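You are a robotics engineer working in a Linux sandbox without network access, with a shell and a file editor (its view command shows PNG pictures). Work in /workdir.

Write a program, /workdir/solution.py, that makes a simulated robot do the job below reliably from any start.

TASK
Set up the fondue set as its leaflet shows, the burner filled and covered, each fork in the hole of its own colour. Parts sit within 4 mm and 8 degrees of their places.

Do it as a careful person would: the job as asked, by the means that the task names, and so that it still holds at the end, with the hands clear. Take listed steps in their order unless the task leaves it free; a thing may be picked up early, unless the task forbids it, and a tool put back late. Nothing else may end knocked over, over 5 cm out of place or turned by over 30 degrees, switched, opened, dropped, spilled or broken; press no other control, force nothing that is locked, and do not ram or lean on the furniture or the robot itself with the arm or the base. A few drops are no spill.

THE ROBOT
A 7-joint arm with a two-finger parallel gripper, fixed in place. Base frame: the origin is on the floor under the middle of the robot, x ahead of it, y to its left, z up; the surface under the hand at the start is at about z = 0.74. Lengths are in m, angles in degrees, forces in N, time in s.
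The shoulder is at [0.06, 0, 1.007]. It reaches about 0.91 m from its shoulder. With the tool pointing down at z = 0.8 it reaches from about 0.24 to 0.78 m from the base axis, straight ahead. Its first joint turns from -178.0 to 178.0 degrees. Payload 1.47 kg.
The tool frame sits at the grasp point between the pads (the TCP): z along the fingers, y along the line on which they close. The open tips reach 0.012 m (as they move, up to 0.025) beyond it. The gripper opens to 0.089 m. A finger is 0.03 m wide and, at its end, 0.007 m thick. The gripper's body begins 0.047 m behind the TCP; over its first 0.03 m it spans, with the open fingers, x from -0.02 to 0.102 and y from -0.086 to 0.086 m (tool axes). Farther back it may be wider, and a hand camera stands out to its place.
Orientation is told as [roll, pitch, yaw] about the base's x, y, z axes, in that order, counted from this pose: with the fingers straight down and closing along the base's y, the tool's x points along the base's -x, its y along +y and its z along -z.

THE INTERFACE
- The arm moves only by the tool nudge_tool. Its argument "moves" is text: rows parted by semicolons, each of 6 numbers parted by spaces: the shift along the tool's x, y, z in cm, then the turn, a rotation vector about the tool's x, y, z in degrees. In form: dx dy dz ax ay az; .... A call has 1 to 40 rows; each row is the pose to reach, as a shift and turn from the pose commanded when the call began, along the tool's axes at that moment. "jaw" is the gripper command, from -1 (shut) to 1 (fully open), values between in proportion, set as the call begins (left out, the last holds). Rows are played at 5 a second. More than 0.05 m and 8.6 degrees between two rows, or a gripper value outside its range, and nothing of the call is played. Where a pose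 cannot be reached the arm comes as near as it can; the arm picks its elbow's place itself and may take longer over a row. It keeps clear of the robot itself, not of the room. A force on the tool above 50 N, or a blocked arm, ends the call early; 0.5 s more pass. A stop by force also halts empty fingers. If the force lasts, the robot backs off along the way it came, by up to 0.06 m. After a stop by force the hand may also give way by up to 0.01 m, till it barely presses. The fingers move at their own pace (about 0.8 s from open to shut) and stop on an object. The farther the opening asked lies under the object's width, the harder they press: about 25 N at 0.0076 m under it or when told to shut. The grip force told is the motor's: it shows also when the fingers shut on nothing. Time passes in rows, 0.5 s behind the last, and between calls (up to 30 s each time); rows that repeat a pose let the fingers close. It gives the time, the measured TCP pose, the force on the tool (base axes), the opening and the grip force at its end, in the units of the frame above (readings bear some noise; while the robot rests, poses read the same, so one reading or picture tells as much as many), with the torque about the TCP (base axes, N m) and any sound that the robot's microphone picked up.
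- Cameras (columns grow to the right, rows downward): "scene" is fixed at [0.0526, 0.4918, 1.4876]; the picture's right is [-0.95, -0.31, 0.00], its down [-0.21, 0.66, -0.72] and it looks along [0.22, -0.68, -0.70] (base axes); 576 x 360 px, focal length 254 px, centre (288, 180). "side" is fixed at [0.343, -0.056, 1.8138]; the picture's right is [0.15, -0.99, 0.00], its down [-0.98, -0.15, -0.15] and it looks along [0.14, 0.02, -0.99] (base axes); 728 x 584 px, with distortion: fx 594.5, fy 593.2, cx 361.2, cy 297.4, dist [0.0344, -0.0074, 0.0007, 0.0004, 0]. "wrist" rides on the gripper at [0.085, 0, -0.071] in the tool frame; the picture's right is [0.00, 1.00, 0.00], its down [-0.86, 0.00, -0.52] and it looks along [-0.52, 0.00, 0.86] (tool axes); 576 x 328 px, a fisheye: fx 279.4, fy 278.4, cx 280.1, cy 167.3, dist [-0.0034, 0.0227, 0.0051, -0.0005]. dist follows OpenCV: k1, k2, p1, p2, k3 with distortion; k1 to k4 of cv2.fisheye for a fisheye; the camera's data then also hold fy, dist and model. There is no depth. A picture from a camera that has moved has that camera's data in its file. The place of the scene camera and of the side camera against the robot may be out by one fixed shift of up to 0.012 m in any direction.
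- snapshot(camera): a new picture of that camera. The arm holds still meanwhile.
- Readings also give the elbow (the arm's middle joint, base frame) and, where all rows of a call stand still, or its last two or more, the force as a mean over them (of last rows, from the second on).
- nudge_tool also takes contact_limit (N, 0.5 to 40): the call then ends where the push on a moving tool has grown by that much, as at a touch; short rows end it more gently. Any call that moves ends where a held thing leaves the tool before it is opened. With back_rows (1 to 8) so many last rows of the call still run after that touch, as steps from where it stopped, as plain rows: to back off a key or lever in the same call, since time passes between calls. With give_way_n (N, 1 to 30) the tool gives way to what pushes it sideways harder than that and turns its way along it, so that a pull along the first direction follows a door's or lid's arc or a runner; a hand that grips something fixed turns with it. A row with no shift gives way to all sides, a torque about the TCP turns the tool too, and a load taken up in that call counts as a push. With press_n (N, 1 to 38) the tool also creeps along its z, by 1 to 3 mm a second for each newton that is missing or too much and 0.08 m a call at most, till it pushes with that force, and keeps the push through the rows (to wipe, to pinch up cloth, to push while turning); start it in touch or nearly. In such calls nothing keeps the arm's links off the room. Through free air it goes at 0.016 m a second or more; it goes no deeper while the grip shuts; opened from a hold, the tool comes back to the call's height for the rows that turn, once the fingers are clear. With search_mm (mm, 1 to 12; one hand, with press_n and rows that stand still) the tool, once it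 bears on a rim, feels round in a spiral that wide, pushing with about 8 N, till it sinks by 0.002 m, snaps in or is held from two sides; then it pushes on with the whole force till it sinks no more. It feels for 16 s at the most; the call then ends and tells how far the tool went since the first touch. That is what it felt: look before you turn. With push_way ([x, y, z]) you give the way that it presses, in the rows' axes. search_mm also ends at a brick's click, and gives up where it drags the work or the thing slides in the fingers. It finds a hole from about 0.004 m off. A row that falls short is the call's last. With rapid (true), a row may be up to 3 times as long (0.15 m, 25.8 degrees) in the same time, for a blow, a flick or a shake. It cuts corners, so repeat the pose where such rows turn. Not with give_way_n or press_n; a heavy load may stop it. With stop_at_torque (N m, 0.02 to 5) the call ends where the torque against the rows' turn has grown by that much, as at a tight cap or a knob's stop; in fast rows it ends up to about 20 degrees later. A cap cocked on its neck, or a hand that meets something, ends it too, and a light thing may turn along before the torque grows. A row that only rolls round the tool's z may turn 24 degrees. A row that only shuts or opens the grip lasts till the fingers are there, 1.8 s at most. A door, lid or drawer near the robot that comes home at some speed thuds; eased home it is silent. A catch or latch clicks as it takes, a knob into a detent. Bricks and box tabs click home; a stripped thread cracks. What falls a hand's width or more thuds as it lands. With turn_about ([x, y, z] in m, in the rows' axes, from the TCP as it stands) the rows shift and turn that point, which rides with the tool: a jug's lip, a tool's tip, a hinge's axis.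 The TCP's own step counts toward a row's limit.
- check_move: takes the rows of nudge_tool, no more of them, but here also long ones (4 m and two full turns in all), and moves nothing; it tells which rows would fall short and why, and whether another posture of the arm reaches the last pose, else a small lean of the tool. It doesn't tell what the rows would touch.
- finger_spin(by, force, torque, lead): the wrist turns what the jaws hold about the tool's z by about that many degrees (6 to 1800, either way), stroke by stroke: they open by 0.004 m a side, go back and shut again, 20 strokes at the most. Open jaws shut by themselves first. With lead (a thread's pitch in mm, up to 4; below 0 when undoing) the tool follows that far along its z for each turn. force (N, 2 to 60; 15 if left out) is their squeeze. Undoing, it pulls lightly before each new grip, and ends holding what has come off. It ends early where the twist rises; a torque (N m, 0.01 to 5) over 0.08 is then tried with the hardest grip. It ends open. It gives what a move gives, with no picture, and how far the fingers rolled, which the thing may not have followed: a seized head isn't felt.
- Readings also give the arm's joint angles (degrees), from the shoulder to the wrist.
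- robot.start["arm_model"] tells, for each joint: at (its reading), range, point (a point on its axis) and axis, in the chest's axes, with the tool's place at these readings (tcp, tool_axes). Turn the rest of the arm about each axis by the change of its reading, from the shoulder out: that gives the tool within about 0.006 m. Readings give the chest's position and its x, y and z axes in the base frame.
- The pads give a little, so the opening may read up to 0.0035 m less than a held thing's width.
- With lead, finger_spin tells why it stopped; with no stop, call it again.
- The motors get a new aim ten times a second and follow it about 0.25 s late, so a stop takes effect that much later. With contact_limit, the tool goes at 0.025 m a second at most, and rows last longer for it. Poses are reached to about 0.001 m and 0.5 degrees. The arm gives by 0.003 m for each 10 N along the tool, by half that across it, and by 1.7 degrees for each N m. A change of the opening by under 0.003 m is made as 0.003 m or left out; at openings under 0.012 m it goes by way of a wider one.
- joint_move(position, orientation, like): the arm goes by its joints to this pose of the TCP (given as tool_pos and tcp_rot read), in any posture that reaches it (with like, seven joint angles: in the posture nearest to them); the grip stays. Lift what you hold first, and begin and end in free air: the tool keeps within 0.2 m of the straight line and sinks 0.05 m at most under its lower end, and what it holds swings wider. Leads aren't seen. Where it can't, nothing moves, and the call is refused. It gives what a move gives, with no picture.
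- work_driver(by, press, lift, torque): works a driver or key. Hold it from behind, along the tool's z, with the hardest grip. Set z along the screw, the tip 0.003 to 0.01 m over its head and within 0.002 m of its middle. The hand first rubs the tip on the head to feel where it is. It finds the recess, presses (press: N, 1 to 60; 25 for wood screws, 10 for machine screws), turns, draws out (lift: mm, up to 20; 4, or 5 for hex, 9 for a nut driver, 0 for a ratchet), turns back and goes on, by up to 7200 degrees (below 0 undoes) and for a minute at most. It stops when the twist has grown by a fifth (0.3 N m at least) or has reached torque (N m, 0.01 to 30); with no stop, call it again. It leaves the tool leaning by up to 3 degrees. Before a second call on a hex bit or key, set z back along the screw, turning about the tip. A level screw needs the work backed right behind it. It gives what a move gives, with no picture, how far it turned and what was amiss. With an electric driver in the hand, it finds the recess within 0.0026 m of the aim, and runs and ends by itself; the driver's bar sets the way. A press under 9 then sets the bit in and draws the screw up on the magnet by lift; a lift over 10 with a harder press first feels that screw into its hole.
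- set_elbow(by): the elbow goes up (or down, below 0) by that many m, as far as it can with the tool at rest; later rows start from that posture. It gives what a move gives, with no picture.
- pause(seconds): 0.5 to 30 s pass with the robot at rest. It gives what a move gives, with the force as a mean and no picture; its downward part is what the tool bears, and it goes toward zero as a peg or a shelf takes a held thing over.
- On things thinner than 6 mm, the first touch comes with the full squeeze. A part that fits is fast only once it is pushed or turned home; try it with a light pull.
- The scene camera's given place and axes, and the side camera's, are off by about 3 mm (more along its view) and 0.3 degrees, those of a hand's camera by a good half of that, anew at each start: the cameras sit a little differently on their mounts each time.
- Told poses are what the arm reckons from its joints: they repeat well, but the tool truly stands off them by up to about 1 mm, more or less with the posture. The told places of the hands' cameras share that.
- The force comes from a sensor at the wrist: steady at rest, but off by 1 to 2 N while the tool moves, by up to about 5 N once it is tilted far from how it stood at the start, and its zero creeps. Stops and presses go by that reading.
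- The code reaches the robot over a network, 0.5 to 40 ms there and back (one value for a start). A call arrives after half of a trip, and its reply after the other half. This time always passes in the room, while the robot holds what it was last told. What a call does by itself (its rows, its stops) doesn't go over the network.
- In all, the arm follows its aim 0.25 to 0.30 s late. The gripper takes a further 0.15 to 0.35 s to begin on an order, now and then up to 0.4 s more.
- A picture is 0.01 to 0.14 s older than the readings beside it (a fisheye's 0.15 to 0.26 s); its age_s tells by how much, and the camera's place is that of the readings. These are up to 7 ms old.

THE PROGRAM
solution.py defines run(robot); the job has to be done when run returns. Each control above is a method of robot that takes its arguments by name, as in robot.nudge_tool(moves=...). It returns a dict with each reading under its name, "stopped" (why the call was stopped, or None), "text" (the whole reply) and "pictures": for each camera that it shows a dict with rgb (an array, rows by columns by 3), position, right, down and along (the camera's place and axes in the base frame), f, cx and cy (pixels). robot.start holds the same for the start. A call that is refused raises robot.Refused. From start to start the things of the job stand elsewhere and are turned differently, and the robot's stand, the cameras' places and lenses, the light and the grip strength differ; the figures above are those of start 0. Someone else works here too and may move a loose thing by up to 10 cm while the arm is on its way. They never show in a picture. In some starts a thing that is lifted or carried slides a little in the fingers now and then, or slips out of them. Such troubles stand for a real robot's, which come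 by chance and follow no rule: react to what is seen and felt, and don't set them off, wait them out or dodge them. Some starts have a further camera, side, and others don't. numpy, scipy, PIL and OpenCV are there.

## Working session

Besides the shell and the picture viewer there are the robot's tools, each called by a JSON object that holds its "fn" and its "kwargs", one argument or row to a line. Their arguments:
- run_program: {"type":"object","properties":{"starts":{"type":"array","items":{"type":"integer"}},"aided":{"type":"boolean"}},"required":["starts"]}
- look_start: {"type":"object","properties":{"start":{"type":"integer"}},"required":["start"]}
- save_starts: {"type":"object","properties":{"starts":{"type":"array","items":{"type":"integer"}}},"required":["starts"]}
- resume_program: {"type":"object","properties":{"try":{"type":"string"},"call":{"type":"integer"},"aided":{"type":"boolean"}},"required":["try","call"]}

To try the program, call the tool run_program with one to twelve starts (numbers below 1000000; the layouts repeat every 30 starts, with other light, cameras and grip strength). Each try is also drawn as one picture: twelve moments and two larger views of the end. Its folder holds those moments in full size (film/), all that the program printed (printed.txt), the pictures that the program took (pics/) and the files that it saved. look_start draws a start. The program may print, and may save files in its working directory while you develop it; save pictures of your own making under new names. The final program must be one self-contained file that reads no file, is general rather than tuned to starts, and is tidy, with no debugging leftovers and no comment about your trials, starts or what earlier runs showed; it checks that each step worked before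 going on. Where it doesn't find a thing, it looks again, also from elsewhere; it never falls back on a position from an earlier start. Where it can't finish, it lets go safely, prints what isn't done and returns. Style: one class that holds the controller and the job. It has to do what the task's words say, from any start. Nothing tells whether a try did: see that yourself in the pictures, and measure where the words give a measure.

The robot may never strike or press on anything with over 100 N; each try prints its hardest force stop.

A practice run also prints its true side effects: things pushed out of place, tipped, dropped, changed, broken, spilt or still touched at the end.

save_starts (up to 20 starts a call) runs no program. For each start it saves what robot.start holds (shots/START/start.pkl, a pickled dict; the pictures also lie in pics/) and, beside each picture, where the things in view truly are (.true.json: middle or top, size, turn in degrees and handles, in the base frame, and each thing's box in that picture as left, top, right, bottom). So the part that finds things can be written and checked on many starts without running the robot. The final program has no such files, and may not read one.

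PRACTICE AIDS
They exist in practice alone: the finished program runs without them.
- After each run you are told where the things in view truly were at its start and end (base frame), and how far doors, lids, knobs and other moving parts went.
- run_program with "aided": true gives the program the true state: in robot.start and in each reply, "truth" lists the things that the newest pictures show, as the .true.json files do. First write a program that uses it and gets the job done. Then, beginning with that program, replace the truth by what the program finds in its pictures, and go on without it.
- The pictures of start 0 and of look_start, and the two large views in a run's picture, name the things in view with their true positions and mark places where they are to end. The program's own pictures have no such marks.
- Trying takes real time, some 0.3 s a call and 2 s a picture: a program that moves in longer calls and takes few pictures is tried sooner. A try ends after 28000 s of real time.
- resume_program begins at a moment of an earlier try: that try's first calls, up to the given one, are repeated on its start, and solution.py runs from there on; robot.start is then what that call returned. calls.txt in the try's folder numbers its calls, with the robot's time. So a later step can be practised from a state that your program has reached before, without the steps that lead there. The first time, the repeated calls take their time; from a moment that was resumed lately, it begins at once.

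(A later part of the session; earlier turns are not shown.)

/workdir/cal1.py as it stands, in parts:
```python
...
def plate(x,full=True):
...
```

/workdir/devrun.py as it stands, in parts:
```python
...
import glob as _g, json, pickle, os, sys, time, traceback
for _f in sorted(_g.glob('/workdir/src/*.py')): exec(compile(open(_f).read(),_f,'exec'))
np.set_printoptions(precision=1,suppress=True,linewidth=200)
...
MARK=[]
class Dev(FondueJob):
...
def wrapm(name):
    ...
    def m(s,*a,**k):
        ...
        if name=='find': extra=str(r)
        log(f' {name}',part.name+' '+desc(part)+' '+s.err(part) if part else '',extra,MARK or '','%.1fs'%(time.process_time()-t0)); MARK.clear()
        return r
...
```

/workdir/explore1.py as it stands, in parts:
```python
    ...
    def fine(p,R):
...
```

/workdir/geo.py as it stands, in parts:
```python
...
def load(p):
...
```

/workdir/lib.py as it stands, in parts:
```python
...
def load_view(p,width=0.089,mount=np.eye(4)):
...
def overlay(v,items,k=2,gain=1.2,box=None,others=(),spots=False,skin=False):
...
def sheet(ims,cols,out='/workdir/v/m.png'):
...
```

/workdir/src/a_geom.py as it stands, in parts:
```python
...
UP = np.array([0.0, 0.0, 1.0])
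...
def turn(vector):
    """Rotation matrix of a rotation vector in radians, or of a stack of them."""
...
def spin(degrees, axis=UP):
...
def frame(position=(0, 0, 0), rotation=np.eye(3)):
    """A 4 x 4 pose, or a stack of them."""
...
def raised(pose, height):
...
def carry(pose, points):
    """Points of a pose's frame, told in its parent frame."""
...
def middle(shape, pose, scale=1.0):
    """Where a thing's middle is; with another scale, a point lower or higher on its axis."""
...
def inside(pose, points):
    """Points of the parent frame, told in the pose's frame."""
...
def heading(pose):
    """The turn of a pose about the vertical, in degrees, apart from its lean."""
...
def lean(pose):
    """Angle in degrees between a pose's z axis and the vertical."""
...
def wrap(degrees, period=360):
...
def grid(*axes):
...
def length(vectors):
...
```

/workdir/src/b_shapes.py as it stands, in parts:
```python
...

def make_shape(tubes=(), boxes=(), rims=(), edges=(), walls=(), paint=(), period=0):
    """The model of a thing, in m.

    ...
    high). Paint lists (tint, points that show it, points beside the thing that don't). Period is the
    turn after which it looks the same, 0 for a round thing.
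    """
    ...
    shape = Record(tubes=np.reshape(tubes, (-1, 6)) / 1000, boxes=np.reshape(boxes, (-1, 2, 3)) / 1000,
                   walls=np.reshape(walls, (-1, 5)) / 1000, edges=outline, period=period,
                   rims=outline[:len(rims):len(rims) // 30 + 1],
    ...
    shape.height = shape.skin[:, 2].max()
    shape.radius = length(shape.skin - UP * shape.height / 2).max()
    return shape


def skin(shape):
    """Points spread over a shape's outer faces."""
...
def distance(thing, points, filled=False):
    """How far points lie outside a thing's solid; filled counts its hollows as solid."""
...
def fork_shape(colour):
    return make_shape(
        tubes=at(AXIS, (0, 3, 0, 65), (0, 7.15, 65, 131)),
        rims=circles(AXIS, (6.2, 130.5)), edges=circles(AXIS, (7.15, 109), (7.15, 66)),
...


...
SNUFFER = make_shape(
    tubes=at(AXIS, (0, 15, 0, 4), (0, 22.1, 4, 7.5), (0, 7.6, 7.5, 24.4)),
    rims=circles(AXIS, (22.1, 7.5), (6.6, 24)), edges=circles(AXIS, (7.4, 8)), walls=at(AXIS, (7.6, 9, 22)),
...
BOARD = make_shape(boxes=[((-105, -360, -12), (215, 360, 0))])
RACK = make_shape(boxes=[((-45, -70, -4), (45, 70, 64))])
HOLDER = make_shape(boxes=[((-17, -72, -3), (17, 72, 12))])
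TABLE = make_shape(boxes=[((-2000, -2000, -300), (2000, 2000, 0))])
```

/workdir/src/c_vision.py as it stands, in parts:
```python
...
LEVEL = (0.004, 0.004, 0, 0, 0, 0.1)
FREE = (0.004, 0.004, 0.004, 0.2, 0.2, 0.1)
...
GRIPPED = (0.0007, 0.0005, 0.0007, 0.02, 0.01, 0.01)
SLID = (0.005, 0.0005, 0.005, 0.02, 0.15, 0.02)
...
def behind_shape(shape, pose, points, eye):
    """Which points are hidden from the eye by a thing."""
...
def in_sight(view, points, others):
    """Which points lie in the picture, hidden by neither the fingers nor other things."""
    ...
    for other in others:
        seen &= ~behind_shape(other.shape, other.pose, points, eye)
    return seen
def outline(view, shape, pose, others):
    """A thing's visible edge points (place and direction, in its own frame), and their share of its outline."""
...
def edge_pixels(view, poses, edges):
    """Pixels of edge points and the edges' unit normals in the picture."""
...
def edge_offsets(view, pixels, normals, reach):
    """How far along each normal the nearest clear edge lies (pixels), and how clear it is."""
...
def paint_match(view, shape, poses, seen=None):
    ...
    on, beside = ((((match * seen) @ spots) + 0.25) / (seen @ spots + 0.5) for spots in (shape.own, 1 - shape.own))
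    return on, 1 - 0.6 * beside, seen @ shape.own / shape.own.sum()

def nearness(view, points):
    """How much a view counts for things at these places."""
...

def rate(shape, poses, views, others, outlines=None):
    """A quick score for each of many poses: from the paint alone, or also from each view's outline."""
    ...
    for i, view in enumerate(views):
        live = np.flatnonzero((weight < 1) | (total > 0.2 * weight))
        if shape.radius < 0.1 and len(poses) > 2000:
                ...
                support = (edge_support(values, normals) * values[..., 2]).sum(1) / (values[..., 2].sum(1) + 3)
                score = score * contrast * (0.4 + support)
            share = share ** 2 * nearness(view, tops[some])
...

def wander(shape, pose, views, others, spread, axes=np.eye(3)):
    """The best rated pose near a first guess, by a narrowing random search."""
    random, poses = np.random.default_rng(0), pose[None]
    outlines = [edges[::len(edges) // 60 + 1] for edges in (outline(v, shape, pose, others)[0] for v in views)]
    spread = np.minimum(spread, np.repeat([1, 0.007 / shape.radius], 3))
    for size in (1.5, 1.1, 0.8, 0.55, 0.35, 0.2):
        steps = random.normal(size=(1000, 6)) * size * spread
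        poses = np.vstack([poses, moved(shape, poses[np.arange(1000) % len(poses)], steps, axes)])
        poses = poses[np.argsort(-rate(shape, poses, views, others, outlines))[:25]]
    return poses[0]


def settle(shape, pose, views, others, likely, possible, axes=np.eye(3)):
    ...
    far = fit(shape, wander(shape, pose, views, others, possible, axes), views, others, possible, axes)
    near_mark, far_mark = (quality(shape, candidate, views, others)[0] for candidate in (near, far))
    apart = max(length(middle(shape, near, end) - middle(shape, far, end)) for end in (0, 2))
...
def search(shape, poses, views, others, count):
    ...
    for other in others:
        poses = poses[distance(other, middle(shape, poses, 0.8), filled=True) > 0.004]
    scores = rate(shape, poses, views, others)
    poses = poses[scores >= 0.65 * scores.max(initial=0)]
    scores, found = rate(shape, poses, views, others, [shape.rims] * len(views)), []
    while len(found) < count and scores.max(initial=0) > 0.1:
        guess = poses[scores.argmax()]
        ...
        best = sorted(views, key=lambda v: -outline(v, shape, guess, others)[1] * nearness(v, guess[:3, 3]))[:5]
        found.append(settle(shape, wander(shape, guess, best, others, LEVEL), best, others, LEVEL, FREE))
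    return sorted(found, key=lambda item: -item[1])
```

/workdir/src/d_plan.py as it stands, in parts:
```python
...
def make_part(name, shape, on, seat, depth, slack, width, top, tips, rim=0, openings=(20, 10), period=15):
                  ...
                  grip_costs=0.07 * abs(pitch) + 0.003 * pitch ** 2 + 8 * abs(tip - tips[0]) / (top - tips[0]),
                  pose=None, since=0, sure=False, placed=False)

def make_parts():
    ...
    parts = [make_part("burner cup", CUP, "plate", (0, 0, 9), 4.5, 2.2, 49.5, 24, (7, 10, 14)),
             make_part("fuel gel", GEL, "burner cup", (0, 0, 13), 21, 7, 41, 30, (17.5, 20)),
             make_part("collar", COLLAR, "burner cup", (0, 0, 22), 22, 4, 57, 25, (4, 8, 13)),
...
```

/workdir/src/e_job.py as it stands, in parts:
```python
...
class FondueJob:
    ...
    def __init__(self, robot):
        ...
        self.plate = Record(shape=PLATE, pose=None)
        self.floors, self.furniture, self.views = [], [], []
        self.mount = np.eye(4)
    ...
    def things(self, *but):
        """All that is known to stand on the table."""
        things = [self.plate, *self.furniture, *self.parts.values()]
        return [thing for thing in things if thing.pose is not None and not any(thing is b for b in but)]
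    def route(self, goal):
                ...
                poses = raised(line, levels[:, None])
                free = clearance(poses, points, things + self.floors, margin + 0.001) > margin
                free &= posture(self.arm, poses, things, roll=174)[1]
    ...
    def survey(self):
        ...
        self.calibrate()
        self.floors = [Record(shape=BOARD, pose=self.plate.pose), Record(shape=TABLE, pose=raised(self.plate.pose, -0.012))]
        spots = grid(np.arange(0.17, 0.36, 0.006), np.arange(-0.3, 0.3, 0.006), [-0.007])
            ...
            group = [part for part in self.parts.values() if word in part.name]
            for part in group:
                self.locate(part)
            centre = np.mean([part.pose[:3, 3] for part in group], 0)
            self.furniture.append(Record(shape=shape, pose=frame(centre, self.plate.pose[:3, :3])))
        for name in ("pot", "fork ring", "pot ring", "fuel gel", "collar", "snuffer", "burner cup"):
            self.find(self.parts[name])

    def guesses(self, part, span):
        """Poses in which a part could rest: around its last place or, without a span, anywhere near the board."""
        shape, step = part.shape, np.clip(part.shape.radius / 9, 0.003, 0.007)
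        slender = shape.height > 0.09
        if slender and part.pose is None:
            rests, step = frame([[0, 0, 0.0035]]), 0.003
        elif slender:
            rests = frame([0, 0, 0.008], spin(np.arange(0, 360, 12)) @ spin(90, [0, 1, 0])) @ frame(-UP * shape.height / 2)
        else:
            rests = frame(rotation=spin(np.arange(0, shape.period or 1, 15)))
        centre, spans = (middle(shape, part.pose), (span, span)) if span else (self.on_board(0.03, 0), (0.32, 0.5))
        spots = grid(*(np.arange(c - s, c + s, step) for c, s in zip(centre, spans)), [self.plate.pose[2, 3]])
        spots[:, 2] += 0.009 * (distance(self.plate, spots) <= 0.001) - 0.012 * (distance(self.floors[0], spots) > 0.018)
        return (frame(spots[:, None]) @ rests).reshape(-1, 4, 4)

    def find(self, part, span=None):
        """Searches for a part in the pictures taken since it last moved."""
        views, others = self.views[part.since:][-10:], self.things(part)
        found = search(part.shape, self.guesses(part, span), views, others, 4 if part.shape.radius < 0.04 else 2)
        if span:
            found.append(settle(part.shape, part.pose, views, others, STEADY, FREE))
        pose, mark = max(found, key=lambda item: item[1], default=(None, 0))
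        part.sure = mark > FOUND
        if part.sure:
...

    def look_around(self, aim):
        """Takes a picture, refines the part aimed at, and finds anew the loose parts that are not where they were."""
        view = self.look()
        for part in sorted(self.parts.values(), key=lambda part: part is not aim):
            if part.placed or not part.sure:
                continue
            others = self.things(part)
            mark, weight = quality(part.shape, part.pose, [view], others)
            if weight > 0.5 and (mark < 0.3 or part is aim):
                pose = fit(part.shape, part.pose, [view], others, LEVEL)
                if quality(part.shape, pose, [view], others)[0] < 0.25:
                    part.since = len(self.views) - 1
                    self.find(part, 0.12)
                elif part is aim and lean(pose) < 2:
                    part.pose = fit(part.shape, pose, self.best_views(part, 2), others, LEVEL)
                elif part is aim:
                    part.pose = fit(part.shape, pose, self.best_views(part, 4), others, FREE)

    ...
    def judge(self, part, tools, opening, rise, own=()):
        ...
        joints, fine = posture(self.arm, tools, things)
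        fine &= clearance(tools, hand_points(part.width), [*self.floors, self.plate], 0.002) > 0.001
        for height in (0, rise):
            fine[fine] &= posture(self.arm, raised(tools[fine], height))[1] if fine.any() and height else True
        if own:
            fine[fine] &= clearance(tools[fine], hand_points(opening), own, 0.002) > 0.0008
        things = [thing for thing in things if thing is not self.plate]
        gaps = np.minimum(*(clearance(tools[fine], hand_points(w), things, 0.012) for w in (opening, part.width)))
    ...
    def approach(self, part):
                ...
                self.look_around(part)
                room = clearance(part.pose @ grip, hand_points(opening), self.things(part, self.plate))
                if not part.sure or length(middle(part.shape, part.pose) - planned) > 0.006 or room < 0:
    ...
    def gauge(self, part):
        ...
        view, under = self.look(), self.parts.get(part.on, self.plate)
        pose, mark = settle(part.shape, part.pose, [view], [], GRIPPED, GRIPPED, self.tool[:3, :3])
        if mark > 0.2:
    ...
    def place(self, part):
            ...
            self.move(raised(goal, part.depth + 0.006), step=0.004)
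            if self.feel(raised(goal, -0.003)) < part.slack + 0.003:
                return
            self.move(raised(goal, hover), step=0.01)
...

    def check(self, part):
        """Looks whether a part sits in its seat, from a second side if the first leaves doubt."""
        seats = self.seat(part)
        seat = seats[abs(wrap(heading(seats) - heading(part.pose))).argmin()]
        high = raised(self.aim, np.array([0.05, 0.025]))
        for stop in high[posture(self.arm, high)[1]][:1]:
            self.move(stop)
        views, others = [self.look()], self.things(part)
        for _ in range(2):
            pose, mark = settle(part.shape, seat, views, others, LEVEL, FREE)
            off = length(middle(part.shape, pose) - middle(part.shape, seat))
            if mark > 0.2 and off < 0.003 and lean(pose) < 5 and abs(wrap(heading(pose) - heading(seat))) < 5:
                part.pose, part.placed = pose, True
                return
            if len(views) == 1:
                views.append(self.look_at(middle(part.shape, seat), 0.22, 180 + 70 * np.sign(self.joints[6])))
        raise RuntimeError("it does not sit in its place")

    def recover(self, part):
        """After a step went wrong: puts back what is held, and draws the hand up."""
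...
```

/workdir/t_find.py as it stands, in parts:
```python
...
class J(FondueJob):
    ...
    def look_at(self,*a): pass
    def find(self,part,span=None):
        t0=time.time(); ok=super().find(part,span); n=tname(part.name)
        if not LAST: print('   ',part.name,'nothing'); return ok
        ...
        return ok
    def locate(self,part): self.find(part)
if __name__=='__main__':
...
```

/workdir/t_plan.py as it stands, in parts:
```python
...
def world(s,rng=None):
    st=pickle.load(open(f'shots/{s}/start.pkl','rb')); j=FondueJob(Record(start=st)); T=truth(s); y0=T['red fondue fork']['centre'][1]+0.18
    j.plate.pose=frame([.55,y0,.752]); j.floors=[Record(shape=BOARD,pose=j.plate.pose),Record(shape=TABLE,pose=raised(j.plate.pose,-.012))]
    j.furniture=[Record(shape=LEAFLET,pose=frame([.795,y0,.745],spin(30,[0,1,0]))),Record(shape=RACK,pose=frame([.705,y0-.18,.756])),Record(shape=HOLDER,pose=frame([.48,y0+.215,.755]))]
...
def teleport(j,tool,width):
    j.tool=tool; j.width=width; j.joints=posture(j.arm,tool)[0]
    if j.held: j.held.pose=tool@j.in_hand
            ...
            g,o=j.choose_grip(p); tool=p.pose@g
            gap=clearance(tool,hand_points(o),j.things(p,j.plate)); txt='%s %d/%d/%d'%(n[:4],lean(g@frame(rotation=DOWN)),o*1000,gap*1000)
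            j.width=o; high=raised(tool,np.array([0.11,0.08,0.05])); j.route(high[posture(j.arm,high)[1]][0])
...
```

View /workdir/v/m.png

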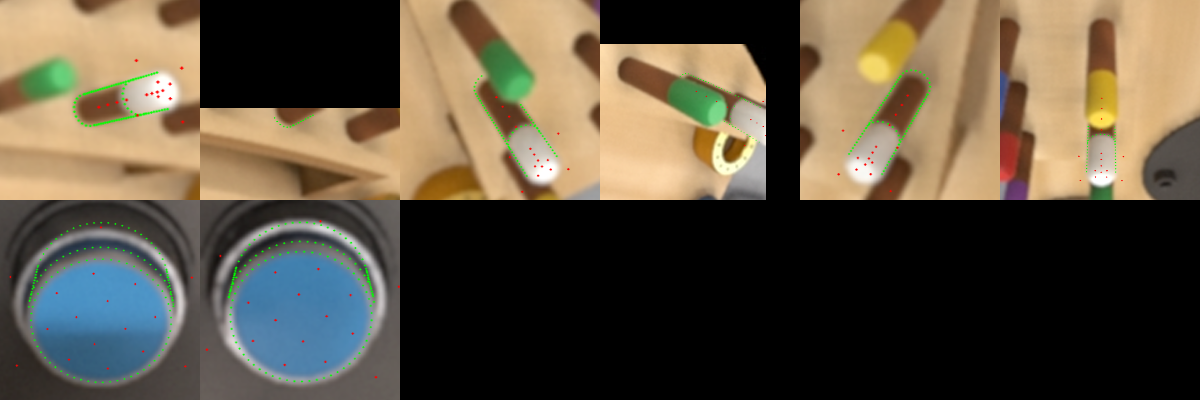

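```bash
cd /workdir; cat > ed.py <<'EOF'
import re
A,B,C,D,E=['/workdir/src/'+f for f in ('a_geom.py','b_shapes.py','c_vision.py','d_plan.py','e_job.py')]
def sub(f,a,b):
    s=open(f).read(); assert s.count(a)==1,(f,s.count(a),a); open(f,'w').write(s.replace(a,b))
def fn(f,name,new):
    """replace a function or method by name"""
    s=open(f).read(); m=re.search(r'^( *)def '+name+r'\(',s,flags=re.M); assert m,name
    ind=m.group(1); end=re.compile(r'\n\n+(?= {0,%d}\S)'%len(ind)).search(s,m.end()); end=end.start() if end else len(s.rstrip('\n'))
    new=new.strip('\n')
    open(f,'w').write(s[:m.start()]+new+s[end:] if new else s[:m.start()]+s[end:].lstrip('\n'))
EOF
python - <<'EOF'
from ed import *
sub(B,'(0, 7.15, 65, 131)','(0, 7.15, 65, 130.5)')
sub(B,'(0, 7.6, 7.5, 24.4)','(0, 7.6, 7.5, 24)')
sub(B,'''    shape.radius = length''','''    shape.slender = shape.height > 8 * length(shape.skin[:, :2]).max()
    shape.radius = length''')
sub(C,'''        seen &= ~behind_shape(other.shape, other.pose, points, eye)''','''        if other.shape.height > 0:
            seen &= ~behind_shape(other.shape, other.pose, points, eye)''')
fn(C,'quality','''
def quality(shape, pose, views, others, tinted=True):
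    """How well the views' edges, and colours if tinted, bear out a pose (0 to 1); and how many good views there are."""
    total = weight = 0
    for view in views:
        edges, share = outline(view, shape, pose, others)
        if share > 0.15:
            offsets, clear = edge_offsets(view, *edge_pixels(view, pose, edges), 2.5)
            paint = paint_match(view, shape, pose, in_sight(view, carry(pose, shape.spots), others))[0] if tinted else 1
            share *= nearness(view, middle(shape, pose))
            total += share * paint * np.mean(clear * np.exp(-(offsets / 1.5) ** 2))
            weight += share
    return total / (weight + 0.1), weight


def footing(shape, pose, others):
    """How believably a thing rests on the others (0 to 1): it neither sinks into them nor floats."""
    points = carry(pose, shape.skin)
    gap = min([max(distance(other, points).min(), 0 if shape.slender and other.shape in (RACK, HOLDER) else -1)
               for other in others], default=0)
    return np.exp(-(max(gap - 0.005, -0.002 - gap, 0) / 0.004) ** 2)
''')
fn(C,'wander','''
def wander(shape, pose, views, others, spread, axes=np.eye(3)):
    """The best rated pose within three times the spread of a first guess, by a narrowing random search."""
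    random, steps, bounds = np.random.default_rng(0), np.zeros((1, 6)), 3 * np.array(spread)
    outlines = [edges[::len(edges) // 60 + 1] for edges in (outline(v, shape, pose, others)[0] for v in views)]
    stride = np.minimum(spread, np.repeat([1, 0.007 / shape.radius], 3))
    for size in (1.5, 1.1, 0.8, 0.55, 0.35, 0.2):
        tries = steps[np.arange(1000) % len(steps)] + random.normal(size=(1000, 6)) * size * stride
        steps = np.vstack([steps, np.clip(tries, -bounds, bounds)])
        steps = steps[np.argsort(-rate(shape, moved(shape, pose, steps, axes), views, others, outlines))[:25]]
    return moved(shape, pose, steps[0], axes)
''')
sub(C,'''    near_mark, far_mark = (quality(shape, candidate, views, others)[0] for candidate in (near, far))''','''    near_mark, far_mark = (quality(shape, p, views, others)[0] * footing(shape, p, others) for p in (near, far))''')
sub(C,'filled=True) > 0.004]','filled=True) > 0.002]')
sub(C,'''        found.append(settle(shape, wander(shape, guess, best, others, LEVEL), best, others, LEVEL, FREE))''','''        found.append(settle(shape, wander(shape, guess, best, others, LEVEL), best, others, freedom(guess), FREE))''')
sub(C,'''def wander(''','''def freedom(pose):
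    """The spread for a thing at rest: one that stands level will not lean."""
    return LEVEL if lean(pose) < 2 else FREE


def wander(''')
sub(E,'self.floors, self.furniture, self.views = [], [], []','self.ground, self.furniture, self.views = [self.plate], [], []')
sub(E,'things = [self.plate, *self.furniture,','things = [*self.ground, *self.furniture,')
sub(E,'things + self.floors, margin','things, margin')
sub(E,'''        self.floors = [Record(shape=BOARD, pose=self.plate.pose), Record(shape=TABLE, pose=raised(self.plate.pose, -0.012))]''','''        self.ground += [Record(shape=BOARD, pose=self.plate.pose), Record(shape=TABLE, pose=raised(self.plate.pose, -0.012))]''')
sub(E,'''            for part in group:
                self.locate(part)
''','''            for part in group:
                self.find(part, bar=0.5)
            for part in group:
                self.locate(part)
''')
fn(E,'guesses','''
    def guesses(self, part, span):
        """Poses in which a part could rest: around its last place or, without a span, anywhere near the board."""
        shape, step = part.shape, np.clip(part.shape.radius / 9, 0.003, 0.007)
        if shape.slender and part.pose is None:
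            rests, step = frame([[0, 0, 0.0035]]), 0.003
        elif shape.slender:
            rests = frame([0, 0, 0.008], spin(np.arange(0, 360, 12)) @ spin(90, [0, 1, 0])) @ frame(-UP * shape.height / 2)
        else:
            rests = frame(rotation=spin(np.arange(0, shape.period or 1, 15)))
        centre = inside(self.plate.pose, middle(shape, part.pose)) if span else (0.03, 0)
        spots = grid(*(np.arange(c - s, c + s, step) for c, s in zip(centre, (span, span) if span else (0.32, 0.5))), [0])
        over = (spots - np.clip(spots, *BOARD.boxes[0]) + 1e-9) * [1, 1, 0]
        foot = length(shape.skin[shape.skin[:, 2] < 0.005, :2]).max()
        beyond = np.minimum(length(over), foot)
        slope = np.where((beyond > 1e-6) & (beyond < foot) & ~shape.slender, 0.012 / (foot + beyond), 0)
        spots[:, 2] = 0.009 * (length(spots) < 0.091) - np.where(beyond < foot, slope * beyond, 0.012)
        tipped = turn(np.cross(UP, over) * (np.arcsin(slope) / length(over))[:, None])
        return (self.plate.pose @ frame(spots, tipped)[:, None] @ rests).reshape(-1, 4, 4)
''')
sub(E,'def find(self, part, span=None):','def find(self, part, span=None, bar=FOUND):')
sub(E,'part.sure = mark > FOUND','part.sure = mark > bar')
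fn(E,'look_around','''
    def look_around(self, aim):
        """Takes a picture, refines the part aimed at, and finds anew the loose parts that are not where they were."""
        view = self.look()
        for part in sorted(self.parts.values(), key=lambda part: part is not aim):
            if part.placed or not part.sure:
                continue
            others, spread = self.things(part), freedom(part.pose)
            mark, weight = quality(part.shape, part.pose, [view], others, tinted=False)
            if weight > 0.5 and (mark < 0.35 or part is aim):
                pose = fit(part.shape, part.pose, [view], others, LEVEL)
                if quality(part.shape, pose, [view], others, tinted=False)[0] < 0.35:
                    part.since = len(self.views) - 1
                    self.find(part, 0.12)
                elif part is aim:
                    part.pose = fit(part.shape, pose, self.best_views(part, 2 if spread is LEVEL else 4), others, spread)
''')
sub(E,'[*self.floors, self.plate], 0.002)','self.ground, 0.002)')
sub(E,'''        for height in (0, rise):
            fine[fine] &= posture(self.arm, raised(tools[fine], height))[1] if fine.any() and height else True
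''','''        fine &= posture(self.arm, raised(tools, rise))[1]
''')
sub(E,'things = [thing for thing in things if thing is not self.plate]','things = self.things(part, *self.ground)')
sub(E,'self.things(part, self.plate))','self.things(part, *self.ground))')
sub(E,'GRIPPED, GRIPPED, self.tool','GRIPPED, SLID, self.tool')
sub(E,'''            if self.feel(raised(goal, -0.003)) < part.slack + 0.003:
                return''','''            if 0.001 < self.feel(raised(goal, -0.007)) < part.slack + 0.007:
                return''')
fn(E,'check','''
    def check(self, part):
        """Looks whether a part sits in its seat, from a second side if the first leaves doubt."""
        seats = self.seat(part)
        seat = seats[abs(wrap(heading(seats) - heading(part.pose))).argmin()]
        high = raised(self.aim, np.array([0.05, 0.025]))
        for stop in high[posture(self.arm, high)[1]][:1]:
            self.move(stop)
        views, others = [self.look()], self.things(part)
        for _ in range(2):
            pose = fit(part.shape, seat, views, others, LEVEL)
            mark = quality(part.shape, pose, views, others, tinted=False)[0]
            if mark > 0.35 and length(pose[:3, 3] - seat[:3, 3]) < 0.003 and abs(wrap(heading(pose) - heading(seat))) < 5:
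                part.pose, part.placed = pose, True
                return
            if len(views) == 1:
                views.append(self.look_at(middle(part.shape, seat), 0.22, 180 + 70 * np.sign(self.joints[6])))
        raise RuntimeError("it does not sit in its place")
''')
sub(D,'(17.5, 20))','(17.5, 20, 22))')
sub(D,'pose=None, since=0','pose=None, origin=None, since=0')
EOF
sed -i 's/j.floors=\[/j.ground+=[/; s/j.things(p,j.plate)/j.things(p,*j.ground)/; s/j.tool=tool;/j.tool=j.aim=tool;/' t_plan.py
sed -i 's/def find(self,part,span=None):/def find(self,part,span=None,bar=FOUND):/; s/super().find(part,span)/super().find(part,span,bar)/; s/def locate(self,part): self.find(part)/def locate(self,part): part.sure or self.find(part)/' t_find.py
python - <<'EOF'
s=open('/workdir/devrun.py').read()
s=s.replace("MARK=[]\n","""MARK=[]
_quality=quality
def quality(*a,**k):
    r=_quality(*a,**k)
    if k.get('tinted')==False and r[1]>0.5: MARK.append('e%.2f'%r[0])
    return r
""").replace("MARK or ''","' '.join(map(str,MARK))")
open('/workdir/devrun.py','w').write(s)
EOF
export OMP_NUM_THREADS=1; (python t_find.py 13 25 17 > /tmp/a.txt 2>&1 &  python t_find.py 5 21 1 > /tmp/b.txt 2>&1; wait); cat /tmp/a.txt /tmp/b.txt | grep -E "start|MISS|white|cup|snuf|coll|pot  |Err|rror|line"
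```

```text
start 13
  File "/workdir/t_find.py", line 30, in <module>
  File "/workdir/src/e_job.py", line 192, in survey
  File "/workdir/t_find.py", line 19, in find
  File "/workdir/src/e_job.py", line 222, in find
  File "/workdir/t_find.py", line 6, in search
  File "/workdir/src/c_vision.py", line 285, in search
  File "/workdir/src/c_vision.py", line 268, in settle
  File "/workdir/src/c_vision.py", line 268, in <genexpr>
  File "/workdir/src/c_vision.py", line 209, in footing
ValueError: operands could not be broadcast together with shapes (0,6) (5,6) 
start 5
  File "/workdir/t_find.py", line 30, in <module>
  File "/workdir/src/e_job.py", line 192, in survey
  File "/workdir/t_find.py", line 19, in find
  File "/workdir/src/e_job.py", line 222, in find
  File "/workdir/t_find.py", line 6, in search
  File "/workdir/src/c_vision.py", line 285, in search
  File "/workdir/src/c_vision.py", line 268, in settle
  File "/workdir/src/c_vision.py", line 268, in <genexpr>
  File "/workdir/src/c_vision.py", line 209, in footing
ValueError: operands could not be broadcast together with shapes (0,6) (5,6) 
```

```bash
cd /workdir; python - <<'EOF'
from ed import *
sub(C,'other.shape in (RACK, HOLDER)','other.shape.holed')
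sub(B,'paint=(), period=0):','paint=(), period=0, holed=False):')
sub(B,'''turn after which it looks the same, 0 for a round thing.''','''turn after which it looks the same, 0 for a round thing. Slender things may stand in a holed one.''')
sub(B,'edges=outline, period=period,','edges=outline, period=period, holed=holed,')
sub(B,'(45, 70, 64))])','(45, 70, 64))], holed=True)')
sub(B,'(17, 72, 12))])','(17, 72, 12))], holed=True)')
sub(B,'shape.height > 8 * length(shape.skin[:, :2]).max()','bool(shape.height > 8 * length(shape.skin[:, :2]).max())')
sub(E,'& ~shape.slender','& (not shape.slender)')
EOF
export OMP_NUM_THREADS=1; (python t_find.py 13 25 17 > /tmp/a.txt 2>&1 &  python t_find.py 5 21 1 > /tmp/b.txt 2>&1; wait); cat /tmp/a.txt /tmp/b.txt | grep -E "start|MISS|white|cup|snuf|coll|pot  |Err|rror|line"
```

```text
start 13
  white fork err [ 0.3 -0.5 -0.1] tilt 0/0 q 0.47@0 0.08@159 1.3s MISS
  white fork err [ 0.4 -0.4 -0.1] tilt 0/0 q 0.56@0 0.08@159 1.4s 
  pot        err [ 0.1 -0.5  0.7] tilt 16/16 q 0.65@0 0.65@0 3.1s 
  collar     err [-0.5  1.3  0.8] tilt 0/0 q 0.33@0 0.06@9 1.6s MISS
  snuffer    err [-0.1 -1.   0.1] tilt 0/0 q 0.75@0 0.26@335 0.17@147 0.09@79 3.6s 
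  burner cup err [0.7 0.2 0.3] tilt 0/0 q 0.58@0 0.21@112 0.21@146 0.14@251 4.5s 
start 25
  white fork err [ 0.5 -0.1 -0.4] tilt 0/0 q 0.43@0 0.05@152 1.3s MISS
  white fork err [ 0.6 -0.1 -0.4] tilt 0/0 q 0.53@0 0.05@152 1.3s 
  pot        err [ 0.6  1.4 -1. ] tilt 12/13 q 0.63@0 0.62@1 2.8s 
  collar     err [0.4 0.4 0.5] tilt 0/0 q 0.41@0 0.12@216 0.10@204 0.09@25 2.7s 
  snuffer    err [ 0.8 -0.8 -0.1] tilt 0/0 q 0.72@0 0.23@288 0.17@215 0.16@285 3.1s 
  burner cup err [186.4  27.7   3.1] tilt 0/25 q 0.26@0 0.19@163 0.16@207 0.00@256 4.3s MISS
start 17
  white fork err [-0.1 -0.1 -0.2] tilt 0/0 q 0.47@0 0.09@160 1.4s MISS
  white fork err [-0.1 -0.1 -0.2] tilt 0/0 q 0.57@0 0.09@160 1.3s 
  pot        err [-0.2 -0.2  1.1] tilt 13/14 q 0.64@0 0.63@0 2.6s 
  collar     err [-0.2  0.1  0.7] tilt 0/0 q 0.73@0 1.1s 
  snuffer    err [ 0.3 -0.6  0. ] tilt 0/0 q 0.68@0 0.26@336 0.23@260 0.14@137 2.9s 
  burner cup err [-0.7 -0.4 -0.6] tilt 27/25 q 0.51@0 0.24@216 0.20@244 0.13@369 3.8s 
start 5
  white fork err [0.1 0.3 0. ] tilt 0/0 q 0.42@0 0.08@162 1.2s MISS
  white fork err [0.1 0.3 0. ] tilt 0/0 q 0.53@0 0.08@162 1.3s 
  pot        err [-0.9  2.6 -0.1] tilt 12/13 q 0.62@0 0.57@1 3.1s 
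  collar     err [ 0.3 -0.1  0.5] tilt 22/21 q 0.62@0 1.3s 
  snuffer    err [-0.3 -0.2  0.3] tilt 0/0 q 0.73@0 0.28@167 0.18@200 0.13@208 3.5s 
  burner cup err [0.1 0.5 0.5] tilt 0/0 q 0.57@0 0.24@236 0.21@93 0.16@181 4.7s 
start 21
  white fork err [-0.6  0.2 -0.4] tilt 0/0 q 0.46@0 0.09@162 1.3s MISS
  white fork err [-0.6  0.2 -0.4] tilt 0/0 q 0.58@0 0.09@162 1.3s 
  pot        err [-1.2 -0.9  0.6] tilt 0/0 q 0.63@0 0.58@4 2.8s 
  collar     err [-0.9  0.   0.5] tilt 0/0 q 0.71@0 1.1s 
  snuffer    err [-0.9  0.4 -0.5] tilt 33/36 q 0.52@0 0.26@203 0.17@208 0.17@217 3.0s 
  burner cup err [-0.6  0.8  0. ] tilt 0/0 q 0.58@0 0.21@250 0.18@147 0.15@264 4.1s 
start 1
  white fork err [-0.3 -0.2 -0.2] tilt 0/0 q 0.47@0 0.06@165 1.2s MISS
  white fork err [-0.3 -0.2 -0.2] tilt 0/0 q 0.58@0 0.06@165 1.3s 
  leg 2      err [-0.5  0.7  0.8] tilt 0/0 q 0.49@0 0.47@49 1.5s MISS
  leg 3      err [-0.5  0.7  0.8] tilt 0/0 q 0.49@0 0.47@49 1.5s MISS
  pot        err [-0.5  0.7  1.8] tilt 12/13 q 0.53@0 0.43@3 2.7s 
  collar     err [-0.3  0.1  0.7] tilt 0/0 q 0.63@0 1.1s 
  snuffer    err [-0.3 -0.4  0.1] tilt 0/0 q 0.75@0 0.24@302 0.08@103 0.07@127 2.9s 
  burner cup err [-0.4  0.5  0.3] tilt 0/0 q 0.54@0 0.26@289 0.24@452 0.19@58 4.1s 
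```

```bash
cd /workdir; cat > t1.py <<'EOF'
from t_find import *
from t_fp import parts_q
import t_plan, io, contextlib
ims=[]
for s,name in ((13,'collar'),(25,'collar'),(25,'burner cup')):
    st=pickle.load(open(f'shots/{s}/start.pkl','rb')); j=t_plan.world(s); M,pp=pickle.load(open('cal011.pkl','rb'))[s]
    V=[load_view(f,mount=M) for f in sorted(glob.glob(f'runs/011_start{s}/pics/*wrist.png'))[1:]]
    p=j.parts[name]; O=j.things(p); pose=fit(p.shape,p.pose,V,O,freedom(p.pose)); print(name,p.pose[:3,3],pose[:3,3],lean(pose),quality(p.shape,pose,V,O),footing(p.shape,pose,O),[np.round(parts_q(p.shape,pose,[v],O),2).tolist() for v in V])
    best=sorted(V, key=lambda v: -outline(v, p.shape, pose, O)[1] * nearness(v, pose[:3, 3]))[:6]
    ims+=[overlay(v,[(p.shape,pose)],k=4,box=200,others=O,spots=True) for v in best]
sheet(ims,6)
EOF
python t1.py
```

```text
collar [ 0.737 -0.281  0.752] [ 0.7367 -0.2797  0.752 ] 0.0 (np.float64(0.38988391377865694), np.float64(0.26046953494234293)) 1.0 [[0.65, 0.74, 0.07], [0.0, 0.0, 0.0], [0.0, 0.0, 0.0], [0.0, 0.0, 0.0], [0.0, 0.0, 0.0], [0.0, 0.0, 0.0], [0.0, 0.0, 0.0], [0.58, 0.97, 0.19], [0.0, 0.0, 0.0]]
collar [ 0.751 -0.413  0.752] [ 0.7514 -0.4129  0.752 ] 0.0 (np.float64(0.41954052125806657), np.float64(0.35371034442832844)) 1.0 [[0.65, 0.79, 0.06], [0.0, 0.0, 0.0], [0.0, 0.0, 0.0], [0.0, 0.0, 0.0], [0.0, 0.0, 0.0], [0.0, 0.0, 0.0], [0.0, 0.0, 0.0], [0.63, 0.86, 0.3], [0.0, 0.0, 0.0]]
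burner cup [ 0.4412 -0.395   0.7499] [ 0.442  -0.3951  0.7507] 27.63426252673899 (np.float64(0.44939395630076073), np.float64(1.7914580064573091)) 1.0 [[0.68, 0.74, 0.1], [0.72, 0.73, 0.28], [0.0, 0.0, 0.0], [0.0, 0.0, 0.0], [0.0, 0.0, 0.0], [0.61, 0.86, 0.22], [0.56, 0.9, 0.28], [0.67, 0.64, 0.35], [0.65, 0.67, 0.55]]
```

View /workdir/v/m.png

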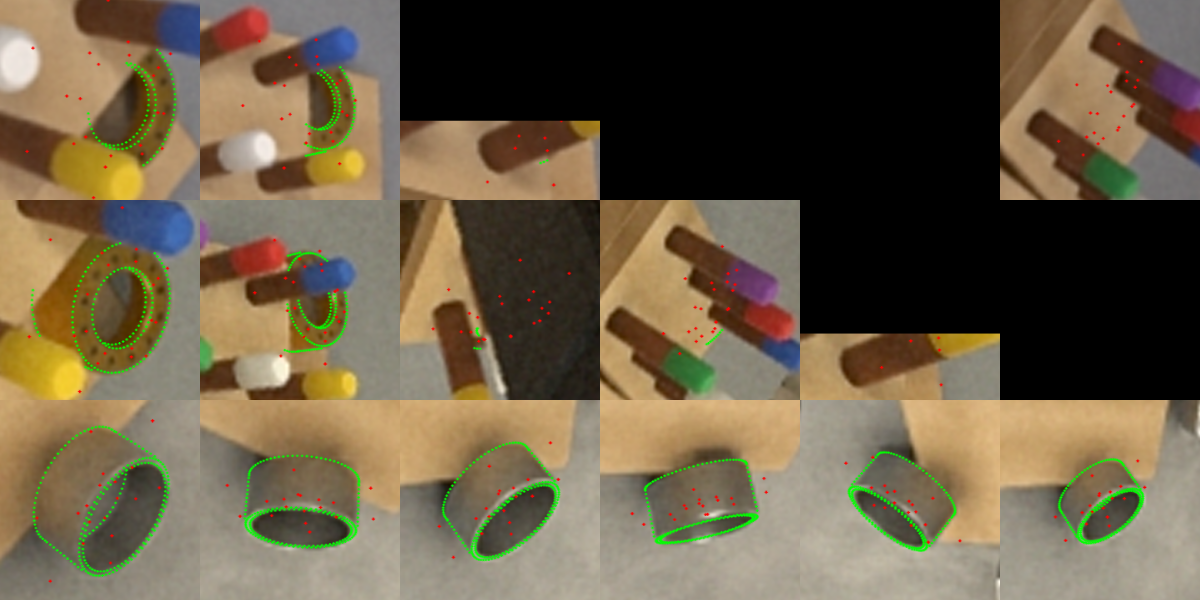

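```bash
cd /workdir; cat > t1.py <<'EOF'
from t_find import *
import t_plan, lib
src=open('src/c_vision.py').read()
import re
body=src[src.index('def rate('):src.index('def quality(')]
for s in map(int,sys.argv[1:]):
  j=t_plan.world(s); M,pp=pickle.load(open('cal011.pkl','rb'))[s]
  V=[load_view(f,mount=M) for f in sorted(glob.glob(f'runs/011_start{s}/pics/*wrist.png'))[1:]]
  for name in ('burner cup','snuffer'):
    p=j.parts[name]; O=j.things(p); true=middle(p.shape,p.pose); keep=p.pose; p.pose=None; G=j.guesses(p,None); p.pose=keep
    for o in O: G=G[distance(o,middle(p.shape,G,0.8),filled=True)>0.002]
    sc=rate(p.shape,G,V,O); near=length(middle(p.shape,G)-true)<0.005; out='%d %s paint %.2f/%.2f n65 %d n50 %d'%(s,name[:6],sc[near].max(),sc.max(),(sc>0.65*sc.max()).sum(),(sc>0.5*sc.max()).sum())
    G=G[sc>0.55*sc.max()]; near=length(middle(p.shape,G)-true)<0.005; far=length(middle(p.shape,G)-true)>0.025
    for f in ('score * contrast * (0.4 + support)','score * contrast * (0.15 + support)','score * (0.5+0.5*contrast) * (0.15 + support)'):
        ns=dict(vars(lib)); exec(body.replace('score * contrast * (0.4 + support)',f).replace('total > 0.2 * weight','total > 0.05 * weight'),ns)
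        r=ns['rate'](p.shape,G,V,O,[p.shape.rims]*len(V)); out+=' | %.2f vs %.2f'%(r[near].max(initial=0),r[far].max())
    print(out,flush=True)
EOF
export OMP_NUM_THREADS=1; (python t1.py 13 25 17 > /tmp/a.txt 2>&1 &  python t1.py 5 21 1 > /tmp/b.txt 2>&1; wait); cat /tmp/a.txt /tmp/b.txt
```

```text
13 burner paint 0.82/0.95 n65 35476 n50 41064 | 0.86 vs 0.41 | 0.67 vs 0.27 | 0.69 vs 0.32
13 snuffe paint 0.89/0.89 n65 11862 n50 28834 | 0.60 vs 0.37 | 0.45 vs 0.24 | 0.54 vs 0.29
25 burner paint 0.69/0.95 n65 35407 n50 41319 | 0.34 vs 0.47 | 0.25 vs 0.30 | 0.33 vs 0.33
25 snuffe paint 0.90/0.90 n65 7116 n50 28394 | 0.62 vs 0.35 | 0.47 vs 0.22 | 0.57 vs 0.27
17 burner paint 0.79/0.96 n65 36268 n50 41398 | 0.45 vs 0.45 | 0.33 vs 0.30 | 0.42 vs 0.33
17 snuffe paint 0.70/0.89 n65 3018 n50 24155 | 0.42 vs 0.42 | 0.30 vs 0.27 | 0.37 vs 0.33
5 burner paint 0.86/0.95 n65 34771 n50 40053 | 0.88 vs 0.55 | 0.68 vs 0.37 | 0.70 vs 0.37
5 snuffe paint 0.91/0.91 n65 8550 n50 26235 | 0.70 vs 0.41 | 0.54 vs 0.26 | 0.65 vs 0.32
21 burner paint 0.80/0.95 n65 34814 n50 40417 | 0.84 vs 0.35 | 0.66 vs 0.22 | 0.67 vs 0.31
21 snuffe paint 0.85/0.89 n65 8869 n50 26917 | 0.38 vs 0.41 | 0.23 vs 0.27 | 0.28 vs 0.33
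1 burner paint 0.89/0.95 n65 34802 n50 40624 | 0.58 vs 0.51 | 0.44 vs 0.33 | 0.52 vs 0.33
1 snuffe paint 0.92/0.92 n65 8648 n50 25928 | 0.66 vs 0.36 | 0.50 vs 0.23 | 0.61 vs 0.28
```

```bash
cd /workdir; python - <<'EOF'
from ed import *
sub(C,'1 - 0.6 * beside','1 - 0.3 * beside')
sub(C,'(0.4 + support)','(0.15 + support)')
sub(C,'total > 0.2 * weight','total > (0.08 if outlines else 0.2) * weight')
sub(C,'scores >= 0.65 * scores','scores >= 0.6 * scores')
sub(C,'scores.max(initial=0) > 0.1:','scores.max(initial=0) > 0.08:')
sub(E,'4 if part.shape.radius < 0.04 else 2','5 if part.shape.radius < 0.04 else 2')
EOF
export OMP_NUM_THREADS=1; (python t_find.py 13 25 17 9 10 > /tmp/a.txt 2>&1 &  python t_find.py 5 21 1 15 18 22 > /tmp/b.txt 2>&1; wait); cat /tmp/a.txt /tmp/b.txt | grep -E "start|MISS|cup|Err|rror|line" | grep -v white
```

```text
start 13
  collar     err [-0.5  1.3  0.8] tilt 0/0 q 0.33@0 0.8s MISS
  burner cup err [0.7 0.2 0.3] tilt 0/0 q 0.58@0 0.28@134 0.24@122 0.21@112 0.19@285 5.1s 
start 25
  burner cup err [ 0.4 -0.4 -0.2] tilt 28/25 q 0.44@0 0.26@182 0.21@153 0.19@118 0.19@408 4.9s 
start 17
  burner cup err [-0.7 -0.4 -0.6] tilt 27/25 q 0.51@0 0.25@340 0.23@226 0.22@206 0.18@243 4.4s 
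start 9
  burner cup err [-0.6  0.2  0.5] tilt 0/0 q 0.63@0 0.46@509 0.24@168 0.23@86 0.20@460 4.3s 
start 10
  File "/workdir/t_find.py", line 30, in <module>
  File "/workdir/src/e_job.py", line 180, in survey
  File "/workdir/t_find.py", line 10, in find_plate
IndexError: list index out of range
start 5
  burner cup err [0.1 0.5 0.5] tilt 0/0 q 0.57@0 0.24@236 0.23@233 0.21@93 0.18@265 5.4s 
start 21
  burner cup err [-0.6  0.8  0. ] tilt 0/0 q 0.58@0 0.29@337 0.21@114 0.20@147 0.04@262 4.5s 
start 1
  leg 2      err [-0.5  0.7  0.8] tilt 0/0 q 0.49@0 0.47@49 1.6s MISS
  leg 3      err [-0.5  0.7  0.8] tilt 0/0 q 0.49@0 0.47@49 1.5s MISS
  burner cup err [-0.4  0.5  0.3] tilt 0/0 q 0.54@0 0.40@53 0.26@289 0.25@418 0.18@440 4.5s 
start 15
  leg 3      err [-0.8  0.5  0.5] tilt 0/0 q 0.47@0 0.15@229 1.4s MISS
  burner cup err [0.4 0.9 0. ] tilt 0/0 q 0.58@0 0.45@427 0.25@215 0.22@232 0.20@260 4.4s 
start 18
  burner cup err [-0.2  0.1 -0. ] tilt 0/0 q 0.57@0 0.28@87 0.25@371 0.25@93 0.02@121 4.4s 
start 22
  burner cup err [1.8 0.1 0.8] tilt 0/0 q 0.50@0 0.29@162 0.25@97 0.23@203 0.21@351 4.7s 
```

{"fn": "run_program", "kwargs": {
  "starts": [0],
  "aided": true
}}

```text
start 0: the program ran to its end; ended at 796 s after 372 calls; force stops 0; side effects: fd leg1 on the floor; picture: runs/015_start0/film.png
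truly, at the start (base frame, m): burner cup middle [0.488, -0.315, 0.764], turned 2.0 degrees; fuel gel insert middle [0.565, -0.322, 0.767], turned 10.0 degrees; brass burner collar middle [0.643, -0.298, 0.764], turned 68.0 degrees; snuffer middle [0.448, -0.141, 0.764], turned -27.0 degrees; iron leg middle [0.48, 0.275, 0.805], turned -90.0 degrees; iron leg middle [0.48, 0.225, 0.805], turned -90.0 degrees; iron leg middle [0.48, 0.175, 0.805], turned -90.0 degrees; iron pot ring middle [0.59, 0.21, 0.758], turned -90.0 degrees; fondue pot middle [0.711, 0.366, 0.785], turned -172.0 degrees; fork ring middle [0.704, 0.12, 0.765], turned -90.0 degrees; red fondue fork middle [0.73, -0.17, 0.821], turned -90.0 degrees; yellow fondue fork middle [0.68, -0.215, 0.821], turned -90.0 degrees; green fondue fork middle [0.68, -0.125, 0.821], turned -90.0 degrees; blue fondue fork middle [0.73, -0.215, 0.821], turned -90.0 degrees; white fondue fork middle [0.68, -0.17, 0.821], turned -90.0 degrees; purple fondue fork middle [0.73, -0.125, 0.821], turned -90.0 degrees
truly, at the end (base frame, m): burner cup middle [0.551, 0.01, 0.773], turned 47.0 degrees; fuel gel insert middle [0.551, 0.01, 0.78], turned 38.0 degrees; brass burner collar middle [0.551, 0.01, 0.79], turned 98.0 degrees; snuffer middle [0.551, 0.011, 0.809], turned 3.0 degrees; iron leg middle [0.48, 0.275, 0.805], turned -90.0 degrees; iron leg middle [-0.028, 0.338, 0.009], turned -63.0 degrees; iron leg middle [0.621, 0.01, 0.812], turned -120.0 degrees; iron pot ring middle [0.59, 0.21, 0.758], turned -90.0 degrees; fondue pot middle [0.711, 0.366, 0.785], turned -172.0 degrees; fork ring middle [0.704, 0.12, 0.765], turned -90.0 degrees; red fondue fork middle [0.73, -0.17, 0.821], turned -90.0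 degrees; yellow fondue fork middle [0.68, -0.215, 0.821], turned -90.0 degrees; green fondue fork middle [0.68, -0.125, 0.821], turned -90.0 degrees; blue fondue fork middle [0.73, -0.215, 0.821], turned -90.0 degrees; white fondue fork middle [0.68, -0.17, 0.821], turned -90.0 degrees; purple fondue fork middle [0.73, -0.125, 0.821], turned -90.0 degrees
leg 2: it does not go in
leg 2: the leg 2 was not found
leg 2: the leg 2 was not found
leg 2: the leg 2 was not found
leg 2: the leg 2 was not found
Stopped: the leg 2 could not be set up. Not done: leg 2, leg 3, pot ring, pot, fork ring, blue fork, white fork, green fork, purple fork, yellow fork, red fork.
calls 372 pics 79 t 796.3 cpu 236
```

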